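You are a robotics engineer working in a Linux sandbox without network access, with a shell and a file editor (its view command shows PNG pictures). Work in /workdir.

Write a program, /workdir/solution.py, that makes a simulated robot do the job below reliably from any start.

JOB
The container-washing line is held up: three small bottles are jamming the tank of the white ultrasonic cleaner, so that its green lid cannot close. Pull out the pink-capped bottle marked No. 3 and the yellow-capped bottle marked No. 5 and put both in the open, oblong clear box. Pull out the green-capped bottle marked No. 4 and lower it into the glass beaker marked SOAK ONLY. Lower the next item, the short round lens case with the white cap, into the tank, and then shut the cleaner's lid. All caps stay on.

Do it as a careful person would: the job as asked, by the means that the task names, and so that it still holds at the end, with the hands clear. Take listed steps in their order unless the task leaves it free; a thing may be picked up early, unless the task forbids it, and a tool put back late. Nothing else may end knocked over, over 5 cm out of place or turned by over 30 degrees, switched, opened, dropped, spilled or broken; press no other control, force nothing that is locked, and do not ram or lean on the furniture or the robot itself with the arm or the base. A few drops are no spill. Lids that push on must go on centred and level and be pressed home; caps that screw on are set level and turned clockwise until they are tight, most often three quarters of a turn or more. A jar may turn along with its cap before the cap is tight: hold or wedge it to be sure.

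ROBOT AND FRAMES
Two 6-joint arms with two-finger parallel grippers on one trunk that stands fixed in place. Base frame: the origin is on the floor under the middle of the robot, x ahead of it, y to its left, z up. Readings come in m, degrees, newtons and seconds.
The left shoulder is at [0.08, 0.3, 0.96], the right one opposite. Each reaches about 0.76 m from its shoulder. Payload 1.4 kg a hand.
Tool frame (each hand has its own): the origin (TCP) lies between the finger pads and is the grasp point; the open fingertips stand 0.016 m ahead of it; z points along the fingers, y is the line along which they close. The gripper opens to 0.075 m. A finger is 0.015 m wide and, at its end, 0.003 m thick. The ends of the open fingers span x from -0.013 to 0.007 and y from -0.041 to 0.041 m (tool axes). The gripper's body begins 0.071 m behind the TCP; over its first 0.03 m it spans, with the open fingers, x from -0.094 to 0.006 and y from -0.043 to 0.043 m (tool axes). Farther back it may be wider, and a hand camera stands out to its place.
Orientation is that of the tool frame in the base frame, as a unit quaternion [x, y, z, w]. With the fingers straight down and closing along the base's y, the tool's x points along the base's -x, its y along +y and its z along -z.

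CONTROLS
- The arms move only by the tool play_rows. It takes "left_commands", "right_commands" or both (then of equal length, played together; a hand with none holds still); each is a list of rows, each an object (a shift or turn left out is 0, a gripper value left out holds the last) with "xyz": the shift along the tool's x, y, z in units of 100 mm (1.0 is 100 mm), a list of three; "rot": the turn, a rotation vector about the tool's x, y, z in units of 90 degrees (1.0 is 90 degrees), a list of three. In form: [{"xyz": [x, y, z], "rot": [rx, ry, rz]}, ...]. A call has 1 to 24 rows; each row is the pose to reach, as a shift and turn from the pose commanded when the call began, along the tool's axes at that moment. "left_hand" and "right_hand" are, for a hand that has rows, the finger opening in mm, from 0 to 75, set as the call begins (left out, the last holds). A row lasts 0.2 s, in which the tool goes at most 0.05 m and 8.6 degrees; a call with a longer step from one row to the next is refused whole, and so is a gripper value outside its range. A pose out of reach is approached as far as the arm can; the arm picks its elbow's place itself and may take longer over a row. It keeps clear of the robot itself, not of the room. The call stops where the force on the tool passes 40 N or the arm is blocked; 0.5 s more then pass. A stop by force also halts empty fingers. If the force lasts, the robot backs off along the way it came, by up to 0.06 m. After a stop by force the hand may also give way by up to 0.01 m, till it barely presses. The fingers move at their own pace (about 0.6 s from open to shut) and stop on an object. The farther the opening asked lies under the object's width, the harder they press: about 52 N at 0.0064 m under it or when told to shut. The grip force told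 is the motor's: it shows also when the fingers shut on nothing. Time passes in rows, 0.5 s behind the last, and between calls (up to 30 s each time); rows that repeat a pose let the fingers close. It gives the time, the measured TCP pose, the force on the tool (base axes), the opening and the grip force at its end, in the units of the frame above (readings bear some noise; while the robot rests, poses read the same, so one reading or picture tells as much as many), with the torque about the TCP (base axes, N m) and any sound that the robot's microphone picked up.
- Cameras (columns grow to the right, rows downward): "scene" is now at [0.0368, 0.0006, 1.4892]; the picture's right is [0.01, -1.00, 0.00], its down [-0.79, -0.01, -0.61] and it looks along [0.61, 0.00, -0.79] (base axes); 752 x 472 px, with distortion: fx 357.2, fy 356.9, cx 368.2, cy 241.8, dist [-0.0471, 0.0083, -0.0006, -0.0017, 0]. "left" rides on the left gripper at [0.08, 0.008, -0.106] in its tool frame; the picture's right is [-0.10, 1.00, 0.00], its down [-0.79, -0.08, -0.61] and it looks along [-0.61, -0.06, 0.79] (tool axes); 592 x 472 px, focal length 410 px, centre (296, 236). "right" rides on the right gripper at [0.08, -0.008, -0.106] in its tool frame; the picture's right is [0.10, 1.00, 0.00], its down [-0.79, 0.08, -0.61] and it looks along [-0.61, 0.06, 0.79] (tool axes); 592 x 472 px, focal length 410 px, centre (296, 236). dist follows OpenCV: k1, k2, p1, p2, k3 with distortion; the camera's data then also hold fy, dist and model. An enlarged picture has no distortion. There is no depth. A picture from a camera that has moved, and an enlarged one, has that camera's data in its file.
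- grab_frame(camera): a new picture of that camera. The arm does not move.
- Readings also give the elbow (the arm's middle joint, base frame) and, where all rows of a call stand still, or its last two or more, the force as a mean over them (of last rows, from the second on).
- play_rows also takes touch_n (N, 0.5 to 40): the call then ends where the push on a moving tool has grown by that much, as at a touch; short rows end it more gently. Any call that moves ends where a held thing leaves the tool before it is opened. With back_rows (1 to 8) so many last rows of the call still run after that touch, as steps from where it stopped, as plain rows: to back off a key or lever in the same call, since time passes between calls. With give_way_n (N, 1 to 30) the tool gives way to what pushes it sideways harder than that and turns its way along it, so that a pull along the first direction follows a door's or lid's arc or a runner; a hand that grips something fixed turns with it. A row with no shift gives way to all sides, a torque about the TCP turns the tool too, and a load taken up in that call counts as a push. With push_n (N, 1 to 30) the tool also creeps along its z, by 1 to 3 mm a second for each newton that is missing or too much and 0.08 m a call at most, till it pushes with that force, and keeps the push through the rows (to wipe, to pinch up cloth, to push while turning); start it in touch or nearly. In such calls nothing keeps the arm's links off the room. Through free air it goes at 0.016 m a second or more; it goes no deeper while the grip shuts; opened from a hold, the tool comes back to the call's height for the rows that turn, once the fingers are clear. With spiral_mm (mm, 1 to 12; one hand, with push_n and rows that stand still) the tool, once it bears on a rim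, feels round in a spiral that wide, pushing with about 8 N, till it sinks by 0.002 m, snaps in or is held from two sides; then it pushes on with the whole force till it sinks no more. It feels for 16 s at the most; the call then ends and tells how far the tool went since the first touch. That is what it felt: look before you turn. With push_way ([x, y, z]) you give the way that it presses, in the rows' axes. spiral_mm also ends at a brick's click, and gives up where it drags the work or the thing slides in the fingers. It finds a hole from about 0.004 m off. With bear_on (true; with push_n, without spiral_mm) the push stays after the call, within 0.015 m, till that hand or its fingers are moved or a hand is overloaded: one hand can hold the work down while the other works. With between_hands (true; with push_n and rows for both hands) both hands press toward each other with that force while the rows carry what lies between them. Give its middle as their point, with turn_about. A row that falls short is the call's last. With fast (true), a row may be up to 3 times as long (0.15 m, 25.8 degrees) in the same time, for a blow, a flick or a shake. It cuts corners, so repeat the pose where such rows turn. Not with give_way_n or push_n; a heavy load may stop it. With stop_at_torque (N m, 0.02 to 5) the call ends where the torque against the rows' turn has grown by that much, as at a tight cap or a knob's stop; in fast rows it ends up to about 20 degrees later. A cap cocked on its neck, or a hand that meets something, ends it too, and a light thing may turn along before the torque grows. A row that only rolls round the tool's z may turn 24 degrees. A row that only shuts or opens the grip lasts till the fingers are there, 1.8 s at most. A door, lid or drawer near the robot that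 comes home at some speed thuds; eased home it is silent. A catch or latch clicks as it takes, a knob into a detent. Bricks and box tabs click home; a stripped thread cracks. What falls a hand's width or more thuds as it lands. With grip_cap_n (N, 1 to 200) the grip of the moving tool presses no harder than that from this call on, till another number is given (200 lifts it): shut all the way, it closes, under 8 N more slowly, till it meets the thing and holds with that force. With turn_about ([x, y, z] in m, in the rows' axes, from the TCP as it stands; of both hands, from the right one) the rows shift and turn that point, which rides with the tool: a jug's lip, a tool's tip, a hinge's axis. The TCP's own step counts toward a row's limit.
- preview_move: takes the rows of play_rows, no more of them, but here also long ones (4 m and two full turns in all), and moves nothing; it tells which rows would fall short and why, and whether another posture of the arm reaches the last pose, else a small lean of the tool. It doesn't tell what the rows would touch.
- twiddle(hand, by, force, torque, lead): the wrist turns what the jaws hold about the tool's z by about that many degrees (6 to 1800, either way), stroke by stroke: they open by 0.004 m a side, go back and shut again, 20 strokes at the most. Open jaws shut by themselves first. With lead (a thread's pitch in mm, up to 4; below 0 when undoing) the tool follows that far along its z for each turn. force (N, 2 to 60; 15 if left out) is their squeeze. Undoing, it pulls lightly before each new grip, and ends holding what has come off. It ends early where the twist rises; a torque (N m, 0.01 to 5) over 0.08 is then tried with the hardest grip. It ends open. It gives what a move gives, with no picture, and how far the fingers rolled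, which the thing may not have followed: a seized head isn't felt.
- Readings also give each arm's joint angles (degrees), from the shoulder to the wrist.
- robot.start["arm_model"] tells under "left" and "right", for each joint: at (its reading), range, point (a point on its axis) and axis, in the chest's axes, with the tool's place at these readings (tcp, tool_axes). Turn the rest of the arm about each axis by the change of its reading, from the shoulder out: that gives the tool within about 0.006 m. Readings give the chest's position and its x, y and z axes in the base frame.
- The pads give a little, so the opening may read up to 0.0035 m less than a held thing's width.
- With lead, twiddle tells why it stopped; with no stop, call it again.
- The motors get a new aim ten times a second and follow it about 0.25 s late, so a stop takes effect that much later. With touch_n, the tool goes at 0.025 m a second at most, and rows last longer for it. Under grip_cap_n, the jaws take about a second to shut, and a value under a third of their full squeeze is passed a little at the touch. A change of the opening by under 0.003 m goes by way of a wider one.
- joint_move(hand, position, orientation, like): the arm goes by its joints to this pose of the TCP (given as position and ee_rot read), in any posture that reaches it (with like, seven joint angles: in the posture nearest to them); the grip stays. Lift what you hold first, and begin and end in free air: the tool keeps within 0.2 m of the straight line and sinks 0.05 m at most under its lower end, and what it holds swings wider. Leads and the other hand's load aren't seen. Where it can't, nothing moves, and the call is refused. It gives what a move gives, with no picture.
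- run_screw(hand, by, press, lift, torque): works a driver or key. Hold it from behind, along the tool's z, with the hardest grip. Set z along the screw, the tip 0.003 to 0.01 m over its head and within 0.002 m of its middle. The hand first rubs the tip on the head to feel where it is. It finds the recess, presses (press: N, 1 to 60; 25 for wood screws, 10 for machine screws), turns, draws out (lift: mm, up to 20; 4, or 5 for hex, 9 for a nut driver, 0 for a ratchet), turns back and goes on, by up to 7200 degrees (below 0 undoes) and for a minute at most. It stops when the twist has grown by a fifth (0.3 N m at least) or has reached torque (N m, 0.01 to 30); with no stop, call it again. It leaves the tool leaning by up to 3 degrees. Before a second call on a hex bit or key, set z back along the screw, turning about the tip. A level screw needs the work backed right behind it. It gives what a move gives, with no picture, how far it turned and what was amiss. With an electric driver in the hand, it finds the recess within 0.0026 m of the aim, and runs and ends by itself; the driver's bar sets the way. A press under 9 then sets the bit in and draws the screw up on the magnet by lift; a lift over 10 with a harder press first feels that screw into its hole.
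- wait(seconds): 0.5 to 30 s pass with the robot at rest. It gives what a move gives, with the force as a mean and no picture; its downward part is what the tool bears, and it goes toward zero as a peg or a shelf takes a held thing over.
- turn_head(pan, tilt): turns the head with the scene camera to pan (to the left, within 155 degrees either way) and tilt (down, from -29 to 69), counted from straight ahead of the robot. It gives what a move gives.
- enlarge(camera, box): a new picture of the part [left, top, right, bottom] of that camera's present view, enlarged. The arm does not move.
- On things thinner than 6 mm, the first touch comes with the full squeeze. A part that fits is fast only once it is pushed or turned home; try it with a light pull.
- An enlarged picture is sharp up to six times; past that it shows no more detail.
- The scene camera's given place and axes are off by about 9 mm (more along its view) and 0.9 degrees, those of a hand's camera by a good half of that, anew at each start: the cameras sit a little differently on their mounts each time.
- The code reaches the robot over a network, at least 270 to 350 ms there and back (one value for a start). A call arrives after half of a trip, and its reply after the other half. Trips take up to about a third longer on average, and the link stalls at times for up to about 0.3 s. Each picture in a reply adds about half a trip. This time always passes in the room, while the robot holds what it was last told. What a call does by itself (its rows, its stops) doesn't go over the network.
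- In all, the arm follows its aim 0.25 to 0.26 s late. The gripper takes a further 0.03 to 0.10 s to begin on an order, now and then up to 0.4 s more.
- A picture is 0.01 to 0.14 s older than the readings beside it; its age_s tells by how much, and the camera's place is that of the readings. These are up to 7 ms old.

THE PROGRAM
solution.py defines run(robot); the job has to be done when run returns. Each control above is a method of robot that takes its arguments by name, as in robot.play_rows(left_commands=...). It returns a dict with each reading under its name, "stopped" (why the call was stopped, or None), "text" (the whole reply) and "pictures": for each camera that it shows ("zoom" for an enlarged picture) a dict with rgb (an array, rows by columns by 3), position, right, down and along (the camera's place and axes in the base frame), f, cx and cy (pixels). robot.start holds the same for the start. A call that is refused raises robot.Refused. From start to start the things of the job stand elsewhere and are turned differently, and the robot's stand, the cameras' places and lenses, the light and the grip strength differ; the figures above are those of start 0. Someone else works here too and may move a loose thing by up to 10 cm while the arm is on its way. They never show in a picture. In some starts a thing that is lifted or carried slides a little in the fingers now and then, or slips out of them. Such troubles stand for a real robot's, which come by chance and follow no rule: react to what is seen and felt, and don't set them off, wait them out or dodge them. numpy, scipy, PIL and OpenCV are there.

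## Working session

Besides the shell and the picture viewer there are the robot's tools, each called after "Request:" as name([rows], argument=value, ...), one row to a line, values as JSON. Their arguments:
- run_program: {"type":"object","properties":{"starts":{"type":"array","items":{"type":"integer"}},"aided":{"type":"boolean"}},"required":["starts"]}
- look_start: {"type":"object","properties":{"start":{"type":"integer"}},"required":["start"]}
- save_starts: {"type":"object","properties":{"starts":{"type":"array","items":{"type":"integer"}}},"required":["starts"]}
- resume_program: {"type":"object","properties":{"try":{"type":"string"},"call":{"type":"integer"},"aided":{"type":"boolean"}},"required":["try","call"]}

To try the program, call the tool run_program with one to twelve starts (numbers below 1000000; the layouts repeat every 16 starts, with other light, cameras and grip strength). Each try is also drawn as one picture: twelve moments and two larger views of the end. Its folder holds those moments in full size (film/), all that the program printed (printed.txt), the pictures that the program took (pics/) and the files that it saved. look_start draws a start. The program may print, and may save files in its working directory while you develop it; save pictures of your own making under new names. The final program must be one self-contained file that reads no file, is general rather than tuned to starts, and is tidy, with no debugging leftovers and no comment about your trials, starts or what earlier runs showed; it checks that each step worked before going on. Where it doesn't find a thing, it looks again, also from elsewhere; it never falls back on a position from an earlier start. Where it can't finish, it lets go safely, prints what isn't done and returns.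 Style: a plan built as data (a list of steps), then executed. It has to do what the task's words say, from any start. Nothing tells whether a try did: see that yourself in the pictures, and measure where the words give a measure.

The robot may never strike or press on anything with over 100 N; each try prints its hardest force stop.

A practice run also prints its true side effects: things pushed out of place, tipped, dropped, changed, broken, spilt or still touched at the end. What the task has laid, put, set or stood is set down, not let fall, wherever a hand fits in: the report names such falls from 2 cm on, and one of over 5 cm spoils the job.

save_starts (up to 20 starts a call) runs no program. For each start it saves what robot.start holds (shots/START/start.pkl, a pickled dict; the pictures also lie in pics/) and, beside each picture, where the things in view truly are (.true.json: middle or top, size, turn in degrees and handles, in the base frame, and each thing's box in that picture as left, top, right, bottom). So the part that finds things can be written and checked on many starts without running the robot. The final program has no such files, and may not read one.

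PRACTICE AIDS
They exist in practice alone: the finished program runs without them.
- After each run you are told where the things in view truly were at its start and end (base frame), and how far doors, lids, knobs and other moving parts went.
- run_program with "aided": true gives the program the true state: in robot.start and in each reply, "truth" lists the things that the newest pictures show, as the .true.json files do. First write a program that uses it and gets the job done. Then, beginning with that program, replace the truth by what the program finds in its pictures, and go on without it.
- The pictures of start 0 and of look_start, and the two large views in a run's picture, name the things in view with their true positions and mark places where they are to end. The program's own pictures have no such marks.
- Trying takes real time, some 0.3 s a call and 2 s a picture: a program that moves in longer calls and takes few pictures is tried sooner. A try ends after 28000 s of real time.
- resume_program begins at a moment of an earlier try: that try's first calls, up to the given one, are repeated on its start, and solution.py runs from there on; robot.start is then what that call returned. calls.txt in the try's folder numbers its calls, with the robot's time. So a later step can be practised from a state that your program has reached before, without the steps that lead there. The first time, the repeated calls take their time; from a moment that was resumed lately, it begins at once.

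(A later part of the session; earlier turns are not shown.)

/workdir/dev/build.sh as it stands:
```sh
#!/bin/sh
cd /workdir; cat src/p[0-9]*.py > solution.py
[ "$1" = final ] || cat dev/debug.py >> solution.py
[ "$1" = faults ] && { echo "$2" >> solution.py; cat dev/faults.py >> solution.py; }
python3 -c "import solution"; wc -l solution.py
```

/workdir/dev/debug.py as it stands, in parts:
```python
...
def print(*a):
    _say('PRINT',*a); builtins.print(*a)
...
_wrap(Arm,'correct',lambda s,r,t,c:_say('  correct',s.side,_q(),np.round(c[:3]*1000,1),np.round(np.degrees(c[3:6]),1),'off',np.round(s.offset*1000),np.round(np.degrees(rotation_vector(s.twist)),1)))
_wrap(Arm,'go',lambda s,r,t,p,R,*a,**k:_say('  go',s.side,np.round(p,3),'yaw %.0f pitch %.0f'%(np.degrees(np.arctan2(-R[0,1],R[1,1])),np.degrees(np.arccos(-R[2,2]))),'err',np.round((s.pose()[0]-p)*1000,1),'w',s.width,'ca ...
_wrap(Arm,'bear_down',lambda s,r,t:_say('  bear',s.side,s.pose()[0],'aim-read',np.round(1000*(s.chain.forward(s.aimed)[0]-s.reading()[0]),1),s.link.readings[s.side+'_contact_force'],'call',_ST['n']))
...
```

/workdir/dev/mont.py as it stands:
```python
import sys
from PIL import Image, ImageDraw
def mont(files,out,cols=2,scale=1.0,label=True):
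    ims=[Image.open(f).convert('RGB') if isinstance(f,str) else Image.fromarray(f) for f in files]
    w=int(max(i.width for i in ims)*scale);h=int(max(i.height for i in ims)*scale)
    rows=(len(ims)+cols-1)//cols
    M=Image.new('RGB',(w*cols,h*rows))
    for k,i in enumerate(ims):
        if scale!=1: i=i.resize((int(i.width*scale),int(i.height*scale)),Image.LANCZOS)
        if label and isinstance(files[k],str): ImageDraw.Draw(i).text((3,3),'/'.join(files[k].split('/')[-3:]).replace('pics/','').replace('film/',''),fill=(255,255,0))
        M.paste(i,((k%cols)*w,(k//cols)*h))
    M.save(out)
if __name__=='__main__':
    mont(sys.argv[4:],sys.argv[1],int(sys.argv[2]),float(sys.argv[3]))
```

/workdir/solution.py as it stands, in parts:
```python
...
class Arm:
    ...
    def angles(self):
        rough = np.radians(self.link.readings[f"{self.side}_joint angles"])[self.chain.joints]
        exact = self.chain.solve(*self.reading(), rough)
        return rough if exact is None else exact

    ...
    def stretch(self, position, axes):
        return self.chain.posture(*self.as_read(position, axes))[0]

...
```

View /tmp/end.png

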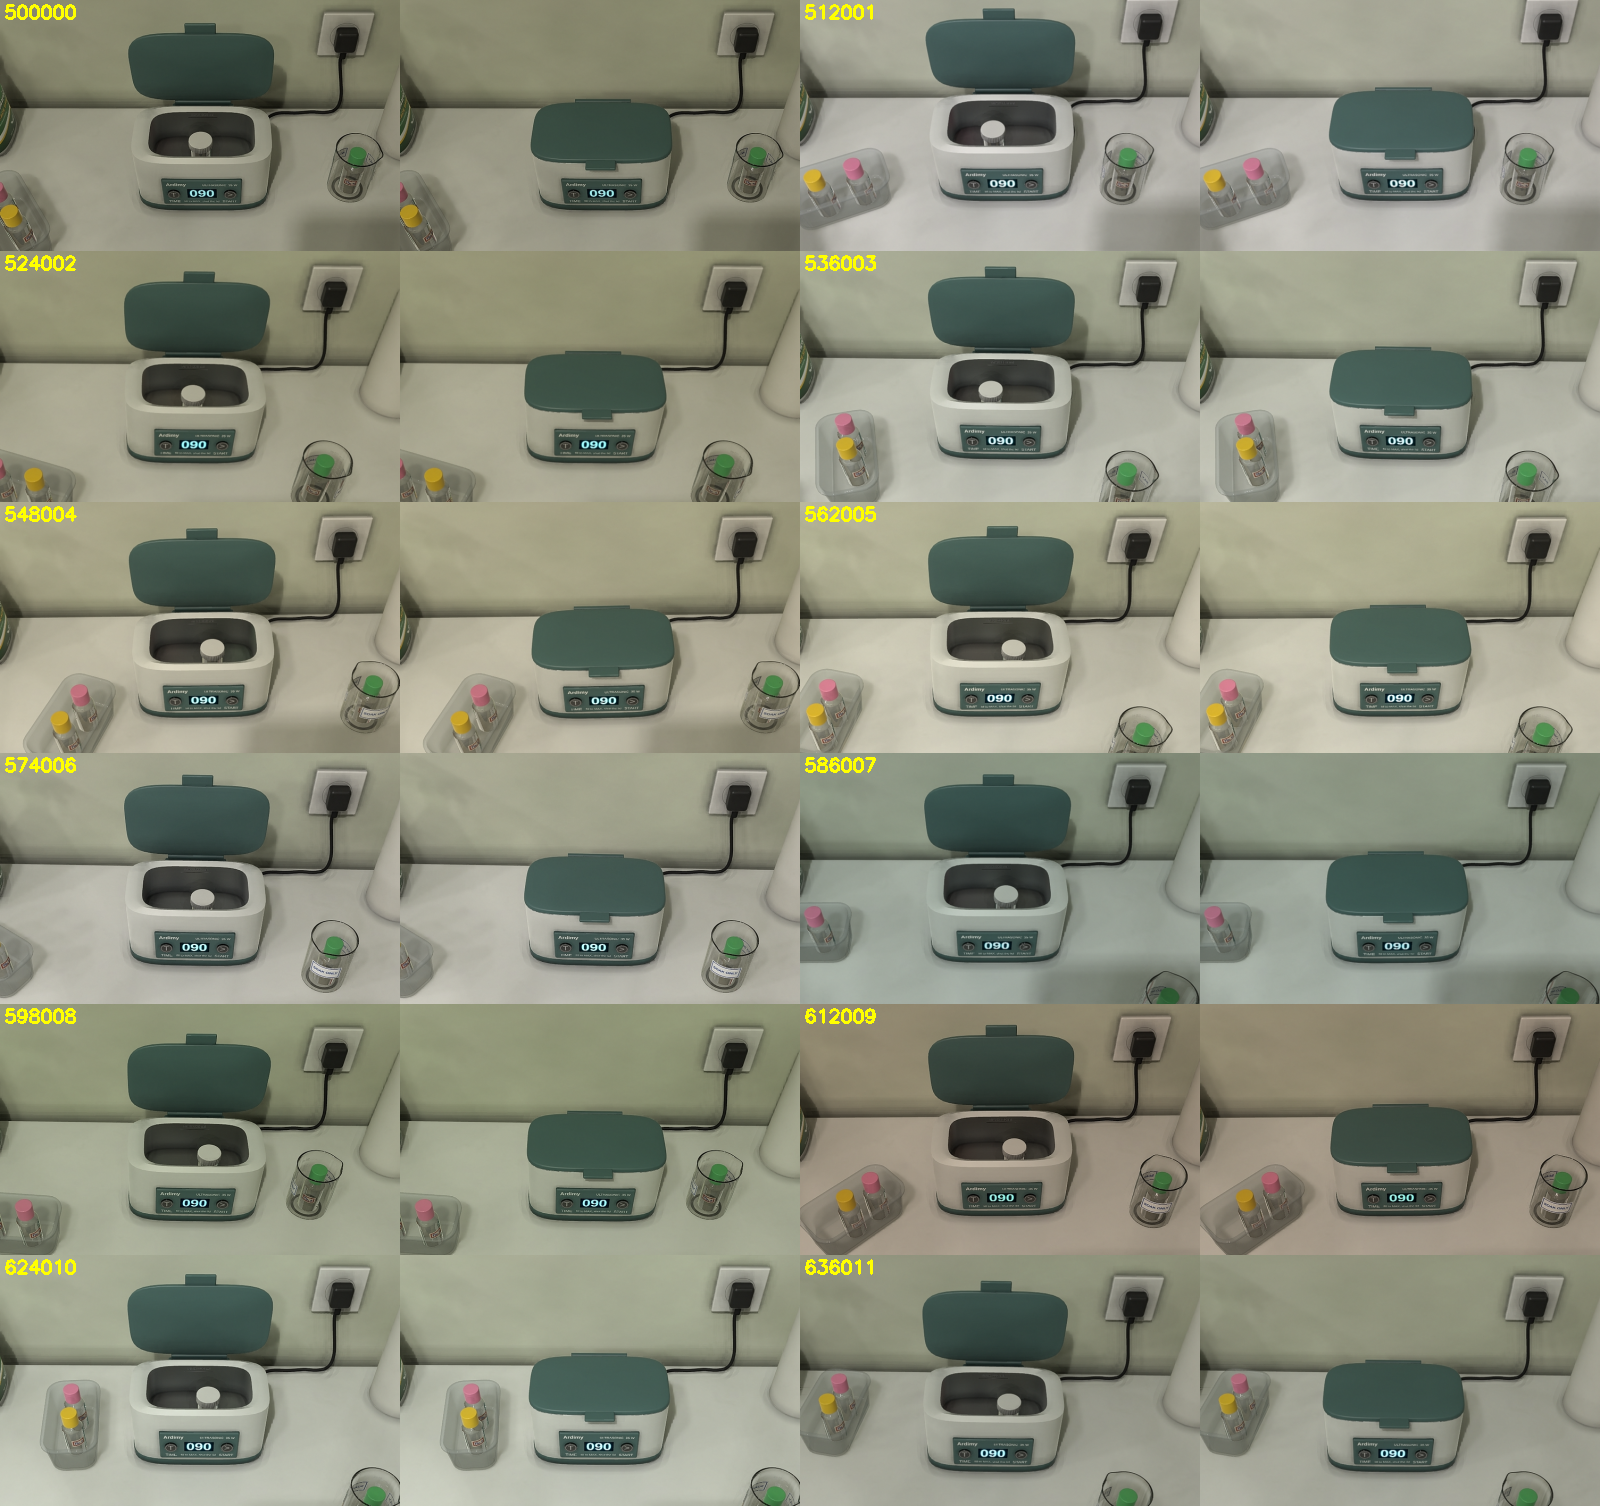

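Request:
run_program(starts=[650012,662013,674014,686015])

```text
start 650012: the program ran to its end; ended at 344 s after 181 calls; force stops 0; side effects: none; picture: runs/040_start650012/film.png
truly, at the start (base frame, m): travel bottle middle [0.65, 0.038, 0.902], turned -90.0 degrees; travel box middle [0.604, 0.274, 0.83], turned 73.0 degrees; travel bottle middle [0.65, -0.01, 0.902], turned -90.0 degrees; travel bottle middle [0.65, -0.058, 0.902], turned -90.0 degrees; soaking beaker middle [0.516, -0.265, 0.847], turned -61.0 degrees; lens case middle [0.49, -0.09, 0.818], turned -90.0 degrees; ultrasonic cleaner middle [0.652, -0.01, 0.859], turned -90.0 degrees; ultrasonic cleaner lid middle [0.717, -0.01, 0.99], turned to 88.0 degrees (shut 0.0, open 105.0); dial middle [0.52, -0.38, 0.848], turned to 0.0 degrees (shut 0.0, open 355.0); kitchen timer middle [0.52, -0.38, 0.817], turned -90.0 degrees; lens case cap middle [0.49, -0.09, 0.833], turned -90.0 degrees; sponge middle [0.52, 0.49, 0.816]; ultrasonic cleaner start key middle [0.582, -0.054, 0.853], slid to -0.0 (shut 0.0, open 0.002); ultrasonic cleaner time key middle [0.582, 0.034, 0.853], slid to -0.0 (shut 0.0, open 0.002); travel bottle cap middle [0.65, -0.058, 0.935], turned -90.0 degrees; spray bottle trigger middle [0.713, 0.37, 1.025], turned to -0.0 degrees (shut 0.0, open 20.0)
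truly, at the end (base frame, m): travel bottle middle [0.61, 0.299, 0.844], turned -33.0 degrees; travel box middle [0.604, 0.274, 0.83], turned 73.0 degrees; travel bottle middle [0.591, 0.234, 0.844], turned -42.0 degrees; soaking beaker middle [0.516, -0.265, 0.847], turned -61.0 degrees; ultrasonic cleaner middle [0.652, -0.01, 0.859], turned -90.0 degrees; ultrasonic cleaner lid middle [0.65, -0.01, 0.924], turned to -0.0 degrees (shut 0.0, open 105.0); dial middle [0.52, -0.38, 0.848], turned to 0.0 degrees (shut 0.0, open 355.0); travel bottle cap middle [0.511, -0.268, 0.877], turned -107.0 degrees; kitchen timer middle [0.52, -0.38, 0.817], turned -90.0 degrees; sponge middle [0.52, 0.49, 0.816]; travel bottle cap middle [0.61, 0.299, 0.877], turned -33.0 degrees; travel bottle cap middle [0.591, 0.234, 0.877], turned -42.0 degrees
truly, parts that move: ultrasonic cleaner lid turns from 0 (shut) to 105 (open) degrees: 88 at the start, -0 to 88 on the way, -0 at the end; dial turns from 0 (shut) to 355 (open) degrees: 0 at the start, 0 to 0 on the way, 0 at the end; ultrasonic cleaner start key slides from 0 (shut) to 2 (open) mm: -0 at the start, -0 to -0 on the way, -0 at the end; ultrasonic cleaner time key slides from 0 (shut) to 2 (open) mm: -0 at the start, -0 to -0 on the way, -0 at the end; spray bottle trigger turns from 0 (shut) to 20 (open) degrees: -0 at the start, -0 to -0 on the way, -0 at the end; top sideboard drawer slides from 0 (shut) to 308 (open) mm: 0 at the start, 0 to 0 on the way, 0 at the end
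The job is done.

start 662013: the program ran to its end; ended at 393 s after 208 calls; force stops 0; side effects: none; picture: runs/040_start662013/film.png
truly, at the start (base frame, m): travel bottle middle [0.65, -0.012, 0.902], turned -90.0 degrees; travel box middle [0.634, 0.164, 0.83], turned -97.0 degrees; travel bottle middle [0.65, -0.06, 0.902], turned -90.0 degrees; travel bottle middle [0.65, -0.108, 0.902], turned -90.0 degrees; soaking beaker middle [0.464, -0.223, 0.847], turned 39.0 degrees; lens case middle [0.49, -0.14, 0.818], turned -90.0 degrees; ultrasonic cleaner middle [0.652, -0.06, 0.859], turned -90.0 degrees; ultrasonic cleaner lid middle [0.717, -0.06, 0.99], turned to 88.0 degrees (shut 0.0, open 105.0); dial middle [0.52, -0.43, 0.848], turned to 0.0 degrees (shut 0.0, open 355.0); lens case cap middle [0.49, -0.14, 0.833], turned -90.0 degrees; kitchen timer middle [0.52, -0.43, 0.817], turned -90.0 degrees; sponge middle [0.52, 0.44, 0.816]; ultrasonic cleaner start key middle [0.582, -0.104, 0.853], slid to -0.0 (shut 0.0, open 0.002); travel bottle cap middle [0.65, -0.108, 0.935], turned -90.0 degrees; ultrasonic cleaner time key middle [0.582, -0.016, 0.853], slid to -0.0 (shut 0.0, open 0.002); spray bottle trigger middle [0.713, 0.32, 1.025], turned to -0.0 degrees (shut 0.0, open 20.0)
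truly, at the end (base frame, m): travel bottle middle [0.629, 0.133, 0.844], turned -51.0 degrees; travel box middle [0.634, 0.164, 0.83], turned -97.0 degrees; travel bottle middle [0.637, 0.194, 0.844], turned -34.0 degrees; soaking beaker middle [0.464, -0.223, 0.847], turned 39.0 degrees; ultrasonic cleaner middle [0.651, -0.06, 0.859], turned -89.0 degrees; ultrasonic cleaner lid middle [0.649, -0.06, 0.924], turned to -0.0 degrees (shut 0.0, open 105.0); travel bottle cap middle [0.461, -0.223, 0.877], turned -97.0 degrees; dial middle [0.52, -0.43, 0.848], turned to 0.0 degrees (shut 0.0, open 355.0); sponge middle [0.52, 0.44, 0.816]; kitchen timer middle [0.52, -0.43, 0.817], turned -90.0 degrees
truly, parts that move: ultrasonic cleaner lid turns from 0 (shut) to 105 (open) degrees: 88 at the start, -0 to 88 on the way, -0 at the end; dial turns from 0 (shut) to 355 (open) degrees: 0 at the start, 0 to 0 on the way, 0 at the end; ultrasonic cleaner start key slides from 0 (shut) to 2 (open) mm: -0 at the start, -0 to -0 on the way, -0 at the end; ultrasonic cleaner time key slides from 0 (shut) to 2 (open) mm: -0 at the start, -0 to -0 on the way, -0 at the end; spray bottle trigger turns from 0 (shut) to 20 (open) degrees: -0 at the start, -0 to -0 on the way, -0 at the end; top sideboard drawer slides from 0 (shut) to 308 (open) mm: 0 at the start, 0 to 0 on the way, 0 at the end
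Trouble (lower the lens case into the tank): the right hand stays 8 mm from its goal
The job is done.

start 674014: the program ran to its end; ended at 335 s after 180 calls; force stops 0; side effects: none; picture: runs/040_start674014/film.png
truly, at the start (base frame, m): travel bottle middle [0.65, 0.038, 0.902], turned -90.0 degrees; travel box middle [0.525, 0.196, 0.83], turned -150.0 degrees; travel bottle middle [0.65, -0.01, 0.902], turned -90.0 degrees; travel bottle middle [0.65, -0.058, 0.902], turned -90.0 degrees; soaking beaker middle [0.62, -0.34, 0.847], turned 104.0 degrees; lens case middle [0.49, -0.09, 0.818], turned -90.0 degrees; ultrasonic cleaner middle [0.652, -0.01, 0.859], turned -90.0 degrees; ultrasonic cleaner lid middle [0.717, -0.01, 0.99], turned to 88.0 degrees (shut 0.0, open 105.0); dial middle [0.52, -0.38, 0.848], turned to 0.0 degrees (shut 0.0, open 355.0); kitchen timer middle [0.52, -0.38, 0.817], turned -90.0 degrees; lens case cap middle [0.49, -0.09, 0.833], turned -90.0 degrees; sponge middle [0.52, 0.49, 0.816]; ultrasonic cleaner start key middle [0.582, -0.054, 0.853], slid to -0.0 (shut 0.0, open 0.002); ultrasonic cleaner time key middle [0.582, 0.034, 0.853], slid to -0.0 (shut 0.0, open 0.002); travel bottle cap middle [0.65, -0.058, 0.935], turned -90.0 degrees; spray bottle trigger middle [0.713, 0.37, 1.025], turned to -0.0 degrees (shut 0.0, open 20.0)
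truly, at the end (base frame, m): travel bottle middle [0.551, 0.21, 0.844], turned -35.0 degrees; travel box middle [0.525, 0.196, 0.83], turned -150.0 degrees; travel bottle middle [0.497, 0.183, 0.844], turned -35.0 degrees; soaking beaker middle [0.62, -0.34, 0.847], turned 104.0 degrees; ultrasonic cleaner middle [0.652, -0.01, 0.859], turned -90.0 degrees; ultrasonic cleaner lid middle [0.65, -0.01, 0.924], turned to -0.0 degrees (shut 0.0, open 105.0); dial middle [0.52, -0.38, 0.848], turned to 0.0 degrees (shut 0.0, open 355.0); kitchen timer middle [0.52, -0.38, 0.817], turned -90.0 degrees; sponge middle [0.52, 0.49, 0.816]; travel bottle cap middle [0.497, 0.183, 0.877], turned -35.0 degrees; travel bottle cap middle [0.551, 0.21, 0.877], turned -35.0 degrees; travel bottle cap middle [0.613, -0.338, 0.877], turned -130.0 degrees
truly, parts that move: ultrasonic cleaner lid turns from 0 (shut) to 105 (open) degrees: 88 at the start, -0 to 88 on the way, -0 at the end; dial turns from 0 (shut) to 355 (open) degrees: 0 at the start, 0 to 0 on the way, 0 at the end; ultrasonic cleaner start key slides from 0 (shut) to 2 (open) mm: -0 at the start, -0 to -0 on the way, -0 at the end; ultrasonic cleaner time key slides from 0 (shut) to 2 (open) mm: -0 at the start, -0 to -0 on the way, -0 at the end; spray bottle trigger turns from 0 (shut) to 20 (open) degrees: -0 at the start, -0 to -0 on the way, -0 at the end; top sideboard drawer slides from 0 (shut) to 308 (open) mm: 0 at the start, 0 to 0 on the way, 0 at the end
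The job is done.

start 686015: the program ran to its end; ended at 360 s after 185 calls; force stops 0; side effects: none; picture: runs/040_start686015/film.png
truly, at the start (base frame, m): travel bottle middle [0.65, 0.088, 0.902], turned -90.0 degrees; travel box middle [0.487, 0.395, 0.83], turned -173.0 degrees; travel bottle middle [0.65, 0.04, 0.902], turned -90.0 degrees; travel bottle middle [0.65, -0.008, 0.902], turned -90.0 degrees; soaking beaker middle [0.496, -0.182, 0.847], turned -104.0 degrees; ultrasonic cleaner middle [0.652, 0.04, 0.859], turned -90.0 degrees; ultrasonic cleaner lid middle [0.717, 0.04, 0.99], turned to 88.0 degrees (shut 0.0, open 105.0); dial middle [0.52, -0.33, 0.848], turned to 0.0 degrees (shut 0.0, open 355.0); kitchen timer middle [0.52, -0.33, 0.817], turned -90.0 degrees; sponge middle [0.52, 0.54, 0.816]; lens case cap middle [0.49, -0.04, 0.833], turned -90.0 degrees; ultrasonic cleaner time key middle [0.582, 0.084, 0.853], slid to -0.0 (shut 0.0, open 0.002); travel bottle cap middle [0.65, 0.088, 0.935], turned -90.0 degrees; ultrasonic cleaner start key middle [0.582, -0.004, 0.853], slid to -0.0 (shut 0.0, open 0.002); kitchen roll middle [0.75, -0.33, 0.915], turned -90.0 degrees; top sideboard drawer middle [0.561, 0.11, 0.631], slid to 0.0 (shut 0.0, open 0.308)
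truly, at the end (base frame, m): travel bottle middle [0.52, 0.392, 0.844], turned -26.0 degrees; travel box middle [0.487, 0.395, 0.83], turned -173.0 degrees; travel bottle middle [0.478, 0.387, 0.844], turned -10.0 degrees; travel bottle middle [0.493, -0.178, 0.844], turned -113.0 degrees; soaking beaker middle [0.496, -0.181, 0.847], turned -104.0 degrees; ultrasonic cleaner middle [0.651, 0.04, 0.859], turned -91.0 degrees; ultrasonic cleaner lid middle [0.649, 0.04, 0.924], turned to -0.0 degrees (shut 0.0, open 105.0); travel bottle cap middle [0.478, 0.387, 0.877], turned -10.0 degrees; travel bottle cap middle [0.52, 0.392, 0.877], turned -26.0 degrees; dial middle [0.52, -0.33, 0.848], turned to 0.0 degrees (shut 0.0, open 355.0); kitchen timer middle [0.52, -0.33, 0.817], turned -90.0 degrees; sponge middle [0.52, 0.54, 0.816]; travel bottle cap middle [0.493, -0.178, 0.877], turned -113.0 degrees
truly, parts that move: ultrasonic cleaner lid turns from 0 (shut) to 105 (open) degrees: 88 at the start, -0 to 88 on the way, -0 at the end; dial turns from 0 (shut) to 355 (open) degrees: 0 at the start, 0 to 0 on the way, 0 at the end; ultrasonic cleaner time key slides from 0 (shut) to 2 (open) mm: -0 at the start, -0 to -0 on the way, -0 at the end; ultrasonic cleaner start key slides from 0 (shut) to 2 (open) mm: -0 at the start, -0 to -0 on the way, -0 at the end; top sideboard drawer slides from 0 (shut) to 308 (open) mm: 0 at the start, 0 to 0 on the way, 0 at the end; spray bottle trigger turns from 0 (shut) to 20 (open) degrees: -0 at the start, -0 to -0 on the way, -0 at the end
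The job is done.
```

```bash
cd /workdir && cp solution.py old/solution_v2f_final.py && sed -n '150,178p' runs/040_start662013/calls.txt | tr '\n' ';'; python3 - <<'E'
import re
s=open('/workdir/dev/debug.py').read()
s=s.replace("'w',s.width,'call',_ST['n']))","'w',s.width,'call',_ST['n'],'F',s.link.readings[s.side+'_contact_force'],'lag',np.round(np.degrees(s.angles()-s.aimed),1),'stretch %.3f'%s.stretch(p,R)))")
open('/workdir/dev/debug.py','w').write(s)
E
dev/build.sh
```

```text
150 274.9 s joint_move;151 275.2 s grab_frame;152 275.8 s enlarge;153 276.5 s enlarge;154 277.0 s enlarge;155 277.6 s enlarge;156 278.1 s enlarge;157 278.6 s enlarge;158 279.2 s enlarge;159 279.8 s enlarge;160 280.3 s enlarge;161 280.9 s enlarge;162 286.2 s play_rows;163 286.6 s grab_frame;164 291.4 s play_rows;165 291.8 s enlarge;166 292.4 s grab_frame;167 293.1 s grab_frame;168 297.5 s play_rows;169 299.8 s play_rows;170 301.9 s play_rows;171 304.1 s play_rows;172 309.9 s play_rows;173 312.8 s play_rows;174 313.1 s enlarge;175 313.8 s enlarge;176 314.5 s enlarge;177 315.1 s enlarge;178 315.6 s enlarge;1664 solution.py
```

Request:
run_program(starts=[662013,206013])

```text
start 662013: the program ran to its end; ended at 348 s after 180 calls; force stops 0; side effects: none; picture: runs/041_start662013/film.png
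truly, at the start (base frame, m): travel bottle middle [0.65, -0.012, 0.902], turned -90.0 degrees; travel box middle [0.634, 0.164, 0.83], turned -97.0 degrees; travel bottle middle [0.65, -0.06, 0.902], turned -90.0 degrees; travel bottle middle [0.65, -0.108, 0.902], turned -90.0 degrees; soaking beaker middle [0.464, -0.223, 0.847], turned 39.0 degrees; lens case middle [0.49, -0.14, 0.818], turned -90.0 degrees; ultrasonic cleaner middle [0.652, -0.06, 0.859], turned -90.0 degrees; ultrasonic cleaner lid middle [0.717, -0.06, 0.99], turned to 88.0 degrees (shut 0.0, open 105.0); dial middle [0.52, -0.43, 0.848], turned to 0.0 degrees (shut 0.0, open 355.0); lens case cap middle [0.49, -0.14, 0.833], turned -90.0 degrees; kitchen timer middle [0.52, -0.43, 0.817], turned -90.0 degrees; sponge middle [0.52, 0.44, 0.816]; ultrasonic cleaner start key middle [0.582, -0.104, 0.853], slid to -0.0 (shut 0.0, open 0.002); travel bottle cap middle [0.65, -0.108, 0.935], turned -90.0 degrees; ultrasonic cleaner time key middle [0.582, -0.016, 0.853], slid to -0.0 (shut 0.0, open 0.002); spray bottle trigger middle [0.713, 0.32, 1.025], turned to -0.0 degrees (shut 0.0, open 20.0)
truly, at the end (base frame, m): travel bottle middle [0.629, 0.132, 0.844], turned -51.0 degrees; travel box middle [0.634, 0.164, 0.83], turned -97.0 degrees; travel bottle middle [0.636, 0.194, 0.844], turned -34.0 degrees; soaking beaker middle [0.464, -0.223, 0.847], turned 39.0 degrees; ultrasonic cleaner middle [0.651, -0.06, 0.859], turned -90.0 degrees; ultrasonic cleaner lid middle [0.65, -0.06, 0.924], turned to -0.0 degrees (shut 0.0, open 105.0); travel bottle cap middle [0.464, -0.222, 0.877], turned -91.0 degrees; dial middle [0.52, -0.43, 0.848], turned to 0.0 degrees (shut 0.0,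 open 355.0); sponge middle [0.52, 0.44, 0.816]; kitchen timer middle [0.52, -0.43, 0.817], turned -90.0 degrees
truly, parts that move: ultrasonic cleaner lid turns from 0 (shut) to 105 (open) degrees: 88 at the start, -0 to 88 on the way, -0 at the end; dial turns from 0 (shut) to 355 (open) degrees: 0 at the start, 0 to 0 on the way, 0 at the end; ultrasonic cleaner start key slides from 0 (shut) to 2 (open) mm: -0 at the start, -0 to -0 on the way, -0 at the end; ultrasonic cleaner time key slides from 0 (shut) to 2 (open) mm: -0 at the start, -0 to -0 on the way, -0 at the end; spray bottle trigger turns from 0 (shut) to 20 (open) degrees: -0 at the start, -0 to -0 on the way, -0 at the end; top sideboard drawer slides from 0 (shut) to 308 (open) mm: 0 at the start, 0 to 0 on the way, 0 at the end
The job is done.

start 206013: the program ran to its end; ended at 343 s after 182 calls; force stops 0; side effects: none; picture: runs/041_start206013/film.png
truly, at the start (base frame, m): travel bottle middle [0.65, -0.012, 0.902], turned -90.0 degrees; travel box middle [0.634, 0.164, 0.83], turned -97.0 degrees; travel bottle middle [0.65, -0.06, 0.902], turned -90.0 degrees; travel bottle middle [0.65, -0.108, 0.902], turned -90.0 degrees; soaking beaker middle [0.464, -0.223, 0.847], turned 39.0 degrees; lens case middle [0.49, -0.14, 0.818], turned -90.0 degrees; ultrasonic cleaner middle [0.652, -0.06, 0.859], turned -90.0 degrees; ultrasonic cleaner lid middle [0.717, -0.06, 0.99], turned to 88.0 degrees (shut 0.0, open 105.0); dial middle [0.52, -0.43, 0.848], turned to 0.0 degrees (shut 0.0, open 355.0); lens case cap middle [0.49, -0.14, 0.833], turned -90.0 degrees; kitchen timer middle [0.52, -0.43, 0.817], turned -90.0 degrees; sponge middle [0.52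, 0.44, 0.816]; ultrasonic cleaner start key middle [0.582, -0.104, 0.853], slid to -0.0 (shut 0.0, open 0.002); travel bottle cap middle [0.65, -0.108, 0.935], turned -90.0 degrees; ultrasonic cleaner time key middle [0.582, -0.016, 0.853], slid to -0.0 (shut 0.0, open 0.002); spray bottle trigger middle [0.713, 0.32, 1.025], turned to -0.0 degrees (shut 0.0, open 20.0)
truly, at the end (base frame, m): travel bottle middle [0.627, 0.132, 0.844], turned -51.0 degrees; travel box middle [0.634, 0.164, 0.83], turned -97.0 degrees; travel bottle middle [0.634, 0.193, 0.844], turned -41.0 degrees; soaking beaker middle [0.464, -0.223, 0.847], turned 39.0 degrees; ultrasonic cleaner middle [0.651, -0.06, 0.859], turned -89.0 degrees; ultrasonic cleaner lid middle [0.649, -0.06, 0.924], turned to -0.0 degrees (shut 0.0, open 105.0); dial middle [0.52, -0.43, 0.848], turned to 0.0 degrees (shut 0.0, open 355.0); travel bottle cap middle [0.46, -0.223, 0.877], turned -112.0 degrees; sponge middle [0.52, 0.44, 0.816]; kitchen timer middle [0.52, -0.43, 0.817], turned -90.0 degrees; travel bottle cap middle [0.634, 0.193, 0.877], turned -41.0 degrees
truly, parts that move: ultrasonic cleaner lid turns from 0 (shut) to 105 (open) degrees: 88 at the start, -0 to 88 on the way, -0 at the end; dial turns from 0 (shut) to 355 (open) degrees: 0 at the start, 0 to 0 on the way, 0 at the end; ultrasonic cleaner start key slides from 0 (shut) to 2 (open) mm: -0 at the start, -0 to -0 on the way, -0 at the end; ultrasonic cleaner time key slides from 0 (shut) to 2 (open) mm: -0 at the start, -0 to -0 on the way, -0 at the end; spray bottle trigger turns from 0 (shut) to 20 (open) degrees: -0 at the start, -0 to -0 on the way, -0 at the end; top sideboard drawer slides from 0 (shut) to 308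 (open) mm: 0 at the start, 0 to 0 on the way, 0 at the end
The job is done.
```

```bash
cd /workdir && for s in 662013 206013; do grep -v " find " runs/041_start$s/trace.txt | grep -A18 "grasp lens" | tail -13 | cut -c1-200; echo; done; sed -n '135,150p' runs/040_start662013/calls.txt | tr '\n' ';'; cp old/solution_v2f_final.py solution.py
```

```text
 238.2   go right [ 0.504 -0.144  0.874] yaw -24 pitch 46 err [-0.1 -1.   0.6] w 0.036 call 133 F [0.1, -0.5, -1.9] lag [ 0.1  0.9  0.5 -0.3  0.2 -0.1] stretch 0.355
 238.2   setting ('cleaner', 0.65, array([ 0.663, -0.065,  0.896]), 'lean 0', 'gap 9') 0.0s
 242.5   go right [ 0.663 -0.065  0.972] yaw -1 pitch 46 err [ -1.4   1.3 -12.3] w 0.036 call 134 F [2.9, 3.1, 2.4] lag [ 0.2 -0.3  0.3 -0.   0.   0.2] stretch 0.519
 242.5   hold v75 q0.88 grip [-1.5  0.5 -1.9] axis [46.3 -0.1] -
 242.5   correct right v76 q0.85 [ 1.5  0.8 -9.5] [-1.3 -1.4 -0.1] off [ 15. -12. -13.] [ 1.9  2.1 -2.6]
 242.5   setting ('cleaner', 0.99, array([ 0.663, -0.076,  0.894]), 'lean 0', 'gap 6') 0.0s
 248.9   go right [ 0.663 -0.076  0.906] yaw 0 pitch 46 err [-1.8 -0.1 -4.1] w 0.036 call 138 F [7.6, 4.7, 0.4] lag [ 0.1  0.9 -0.2  0.4 -0.  -0. ] stretch 0.495
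 250.7   go right [ 0.664 -0.076  0.938] yaw 0 pitch 46 err [-1.4 -0.  -2.9] w 0.036 call 139 F [-9.9, -3.8, -3.3] lag [ 0.1 -0.7  1.  -0.4 -0.  -0. ] stretch 0.507
 253.0   go right [ 0.664 -0.076  0.908] yaw 0 pitch 46 err [-0.7  0.5 -1.7] w 0.036 call 140 F [8.0, 4.1, -0.1] lag [ 0.2  1.3 -1.1  1.1  0.1  0.1] stretch 0.497
 255.2   go right [ 0.663 -0.076  0.893] yaw 0 pitch 46 err [ 0.1  0.2 -0.3] w 0.036 call 141 F [7.3, 4.9, 0.6] lag [ 0.1  1.2 -1.1  1.   0.  -0. ] stretch 0.491
 259.7   go right [ 0.662 -0.077  0.932] yaw 0 pitch 46 err [-0.5 -0.2 -0.2] w 0.0434 call 143 F [-9.2, -3.6, -1.9] lag [ 0.1 -1.1  1.5 -0.9 -0.  -0.1] stretch 0.503
 268.5   go right [ 0.27 -0.42  1.  ] yaw -25 pitch 25 err [-2.3  0.6  0.5] w 0.0434 call 145 F [2.3, 0.6, 1.8] lag [-0.   0.3 -0.3 -0.2  0.1 -0. ] stretch 0.316
 286.8   go right [ 0.558 -0.067  1.07 ] yaw -0 pitch 88 err [-0.1  2.2 -0.4] w 0.0663 call 159 F [-3.5, -3.0, -0.5] lag [-0.1 -0.7  0.8  0.4  0.2  0.2] stretch 0.347

 236.2   go right [ 0.496 -0.131  0.874] yaw -24 pitch 46 err [0.4 0.1 1.4] w 0.0364 call 136 F [-1.0, -0.4, -2.9] lag [ 0.1  0.8  0.8 -0.8  0.1 -0.1] stretch 0.361
 236.2   setting ('cleaner', 0.56, array([ 0.654, -0.041,  0.896]), 'lean 0', 'gap 9') 0.0s
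 241.2   go right [ 0.654 -0.041  0.972] yaw 7 pitch 46 err [-0.5  0.5 -6.6] w 0.0364 call 137 F [8.6, 4.9, 1.8] lag [ 0.3  1.7 -0.9  0.8  0.4  0.3] stretch 0.520
 241.2   hold v75 q0.80 grip [-0.4  1.  -4.2] axis [46.5  0.2] -
 241.2   correct right v76 q0.79 [  1.3   4.1 -11.4] [-1.9 -1.1 -0.4] off [  3.   5. -15.] [ 1.3  2.4 -2.7]
 241.2   setting ('cleaner', 0.84, array([ 0.654, -0.06 ,  0.893]), 'lean 0', 'gap 7') 0.0s
 245.0   go right [ 0.654 -0.06   0.969] yaw -0 pitch 47 err [-1.   0.4  4.7] w 0.0364 call 141 F [7.7, 4.6, 1.0] lag [ 0.3  1.   0.   0.1 -0.2 -0.3] stretch 0.520
 249.4   go right [ 0.654 -0.06   0.905] yaw -0 pitch 47 err [-0.2 -2.  -0.9] w 0.0364 call 142 F [7.1, 3.4, 1.3] lag [ 0.1  1.1 -0.8  0.9 -0.1 -0.1] stretch 0.497
 251.5   go right [ 0.654 -0.06   0.892] yaw -0 pitch 47 err [-0.8 -0.1 -0.5] w 0.0364 call 143 F [6.0, 3.3, 1.1] lag [-0.   0.9 -0.5  0.7 -0.1 -0.1] stretch 0.493
 256.0   go right [ 0.654 -0.06   0.931] yaw -0 pitch 47 err [0.2 0.5 1.7] w 0.0422 call 145 F [-7.8, -4.3, -2.5] lag [-0.  -1.   1.2 -0.9 -0.1 -0. ] stretch 0.505
 264.7   go right [ 0.27 -0.42  1.  ] yaw -25 pitch 25 err [-2.7  0.7  0.6] w 0.0422 call 147 F [1.4, 0.9, 0.5] lag [ 0.   0.2 -0.3 -0.2  0.1  0.1] stretch 0.325
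 282.5   go right [ 0.546 -0.052  1.07 ] yaw 0 pitch 88 err [ 0.2  0.5 -0.7] w 0.0664 call 161 F [-3.8, -2.8, 0.1] lag [-0.1 -0.7  0.8  0.5  0.1  0.2] stretch 0.346
 284.1   go right [ 0.576 -0.052  1.069] yaw 0 pitch 88 err [ 0.5 -0.7 -0.6] w 0.0664 call 162 F [-4.6, -2.4, -0.1] lag [ 0.3 -0.7  0.7 -0.5  0.6  0.1] stretch 0.367

135 239.6 s play_rows;136 241.9 s play_rows;137 246.3 s play_rows;138 246.7 s enlarge;139 247.3 s grab_frame;140 247.8 s grab_frame;141 253.8 s play_rows;142 255.0 s play_rows;143 256.9 s play_rows;144 259.6 s play_rows;145 260.7 s joint_move;146 262.7 s play_rows;147 266.6 s play_rows;148 272.3 s play_rows;149 273.8 s play_rows;150 274.9 s joint_move;
```

```bash
cd /workdir && cat > solution.py <<'E'
def run(robot):
    s = robot.start
    print({k: v for k, v in s.items() if k.startswith("right_")})
    r = robot.enlarge(camera="scene", box=[300, 90, 480, 203])
    print([(t["name"], t["centre"], t.get("tilt"), t.get("yaw"), t.get("foot_top_z")) for t in r.get("truth", []) if "lens" in t["name"] or t["name"] == "ultrasonic cleaner"])
    r = robot.grab_frame(camera="right")
    print([(t["name"], t["centre"], t.get("tilt"), t.get("foot_top_z")) for t in r.get("truth", []) if "lens" in t["name"]])
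E
```

```text
(no output)
```

Request:
resume_program(try="040_start662013", call=144, aided=true)

```text
start 662013: the program ran to its end; ended at 261 s after 2 calls; force stops 0; side effects: lens case/cap is still touched; picture: runs/042_start662013/film.png
truly, at the start (base frame, m): travel bottle middle [0.65, -0.012, 0.902], turned -90.0 degrees; travel box middle [0.634, 0.164, 0.83], turned -97.0 degrees; travel bottle middle [0.65, -0.06, 0.902], turned -90.0 degrees; travel bottle middle [0.65, -0.108, 0.902], turned -90.0 degrees; soaking beaker middle [0.464, -0.223, 0.847], turned 39.0 degrees; lens case middle [0.49, -0.14, 0.818], turned -90.0 degrees; ultrasonic cleaner middle [0.652, -0.06, 0.859], turned -90.0 degrees; ultrasonic cleaner lid middle [0.717, -0.06, 0.99], turned to 88.0 degrees (shut 0.0, open 105.0); dial middle [0.52, -0.43, 0.848], turned to 0.0 degrees (shut 0.0, open 355.0); lens case cap middle [0.49, -0.14, 0.833], turned -90.0 degrees; kitchen timer middle [0.52, -0.43, 0.817], turned -90.0 degrees; sponge middle [0.52, 0.44, 0.816]; ultrasonic cleaner start key middle [0.582, -0.104, 0.853], slid to -0.0 (shut 0.0, open 0.002); travel bottle cap middle [0.65, -0.108, 0.935], turned -90.0 degrees; ultrasonic cleaner time key middle [0.582, -0.016, 0.853], slid to -0.0 (shut 0.0, open 0.002); spray bottle trigger middle [0.713, 0.32, 1.025], turned to -0.0 degrees (shut 0.0, open 20.0)
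truly, at the end (base frame, m): travel bottle middle [0.629, 0.133, 0.844], turned -51.0 degrees; travel box middle [0.634, 0.164, 0.83], turned -97.0 degrees; travel bottle middle [0.637, 0.194, 0.844], turned -34.0 degrees; soaking beaker middle [0.464, -0.223, 0.847], turned 39.0 degrees; lens case middle [0.649, -0.044, 0.884], turned -59.0 degrees; ultrasonic cleaner middle [0.652, -0.06, 0.859], turned -90.0 degrees; ultrasonic cleaner lid middle [0.717, -0.06, 0.99], turned to 88.0 degrees (shut 0.0, open 105.0); lens case cap middle [0.65, -0.045, 0.899], turned -59.0 degrees; ultrasonic cleaner time key middle [0.582, -0.016, 0.853], slid to -0.0 (shut 0.0, open 0.002); ultrasonic cleaner start key middle [0.582, -0.104, 0.853], slid to -0.0 (shut 0.0, open 0.002); travel bottle cap middle [0.629, 0.133, 0.877], turned -51.0 degrees; travel bottle cap middle [0.637, 0.194, 0.877], turned -34.0 degrees; ultrasonic cleaner cord middle [0.796, -0.24, 0.827]; top sideboard drawer middle [0.561, 0.01, 0.631], slid to 0.0 (shut 0.0, open 0.308); ultrasonic cleaner plug middle [0.838, -0.3, 0.96], turned -90.0 degrees; sponge middle [0.52, 0.44, 0.816]
truly, parts that move: ultrasonic cleaner lid turns from 0 (shut) to 105 (open) degrees: 88 at the start, 88 to 88 on the way, 88 at the end; dial turns from 0 (shut) to 355 (open) degrees: 0 at the start, 0 to 0 on the way, 0 at the end; ultrasonic cleaner start key slides from 0 (shut) to 2 (open) mm: -0 at the start, -0 to -0 on the way, -0 at the end; ultrasonic cleaner time key slides from 0 (shut) to 2 (open) mm: -0 at the start, -0 to -0 on the way, -0 at the end; spray bottle trigger turns from 0 (shut) to 20 (open) degrees: -0 at the start, -0 to -0 on the way, -0 at the end; top sideboard drawer slides from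 0 (shut) to 308 (open) mm: 0 at the start, 0 to 0 on the way, 0 at the end
{'right_position': [0.651, -0.0395, 0.911], 'right_ee_rot': [-0.041, 0.909, 0.05, 0.411], 'right_contact_force': [-3.8, -0.7, 0.6], 'right_wrist_torque': [0.0, 0.01, -0.04], 'right_width': 0.0366, 'right_finger_force': 54.7, 'right_joint angles': [25.9, 58.5, 0.0, 44.0, 29.8, 102.3, 15.3], 'right_elbow': [0.2793, -0.1949, 1.0995]}
[('lens case', [0.649, -0.044, 0.884], 4, -59.0, [0.865, 0.904]), ('ultrasonic cleaner', [0.652, -0.06, 0.859], 0, -90.0, [0.8, 0.918]), ('lens case cap', [0.65, -0.045, 0.899], 4, -59.0, [0.892, 0.907])]
[('lens case', [0.649, -0.044, 0.884], 4, [0.865, 0.904]), ('lens case cap', [0.65, -0.045, 0.899], 4, [0.892, 0.907])]
```

```bash
cd /workdir && cp old/solution_v2f_final.py solution.py && md5sum solution.py && d=$(ls -d runs/042*) && ls $d/pics | grep png | tail -3 && python3 dev/mont.py /tmp/m1.png 2 0.9 $(ls $d/pics/*.png | tail -2)
```

```text
1592d37294560b3f50875b2f3a66e156  solution.py
178_zoom.png
179_right.png
```

View /tmp/m1.png

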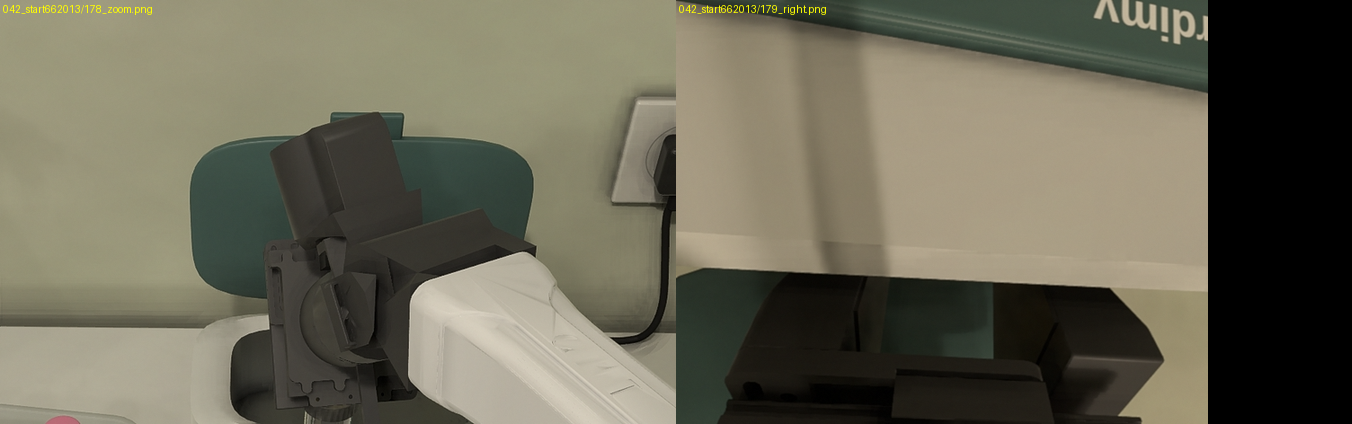

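```bash
cd /workdir && dev/build.sh final && md5sum solution.py
```

```text
1547 solution.py
1592d37294560b3f50875b2f3a66e156  solution.py
```

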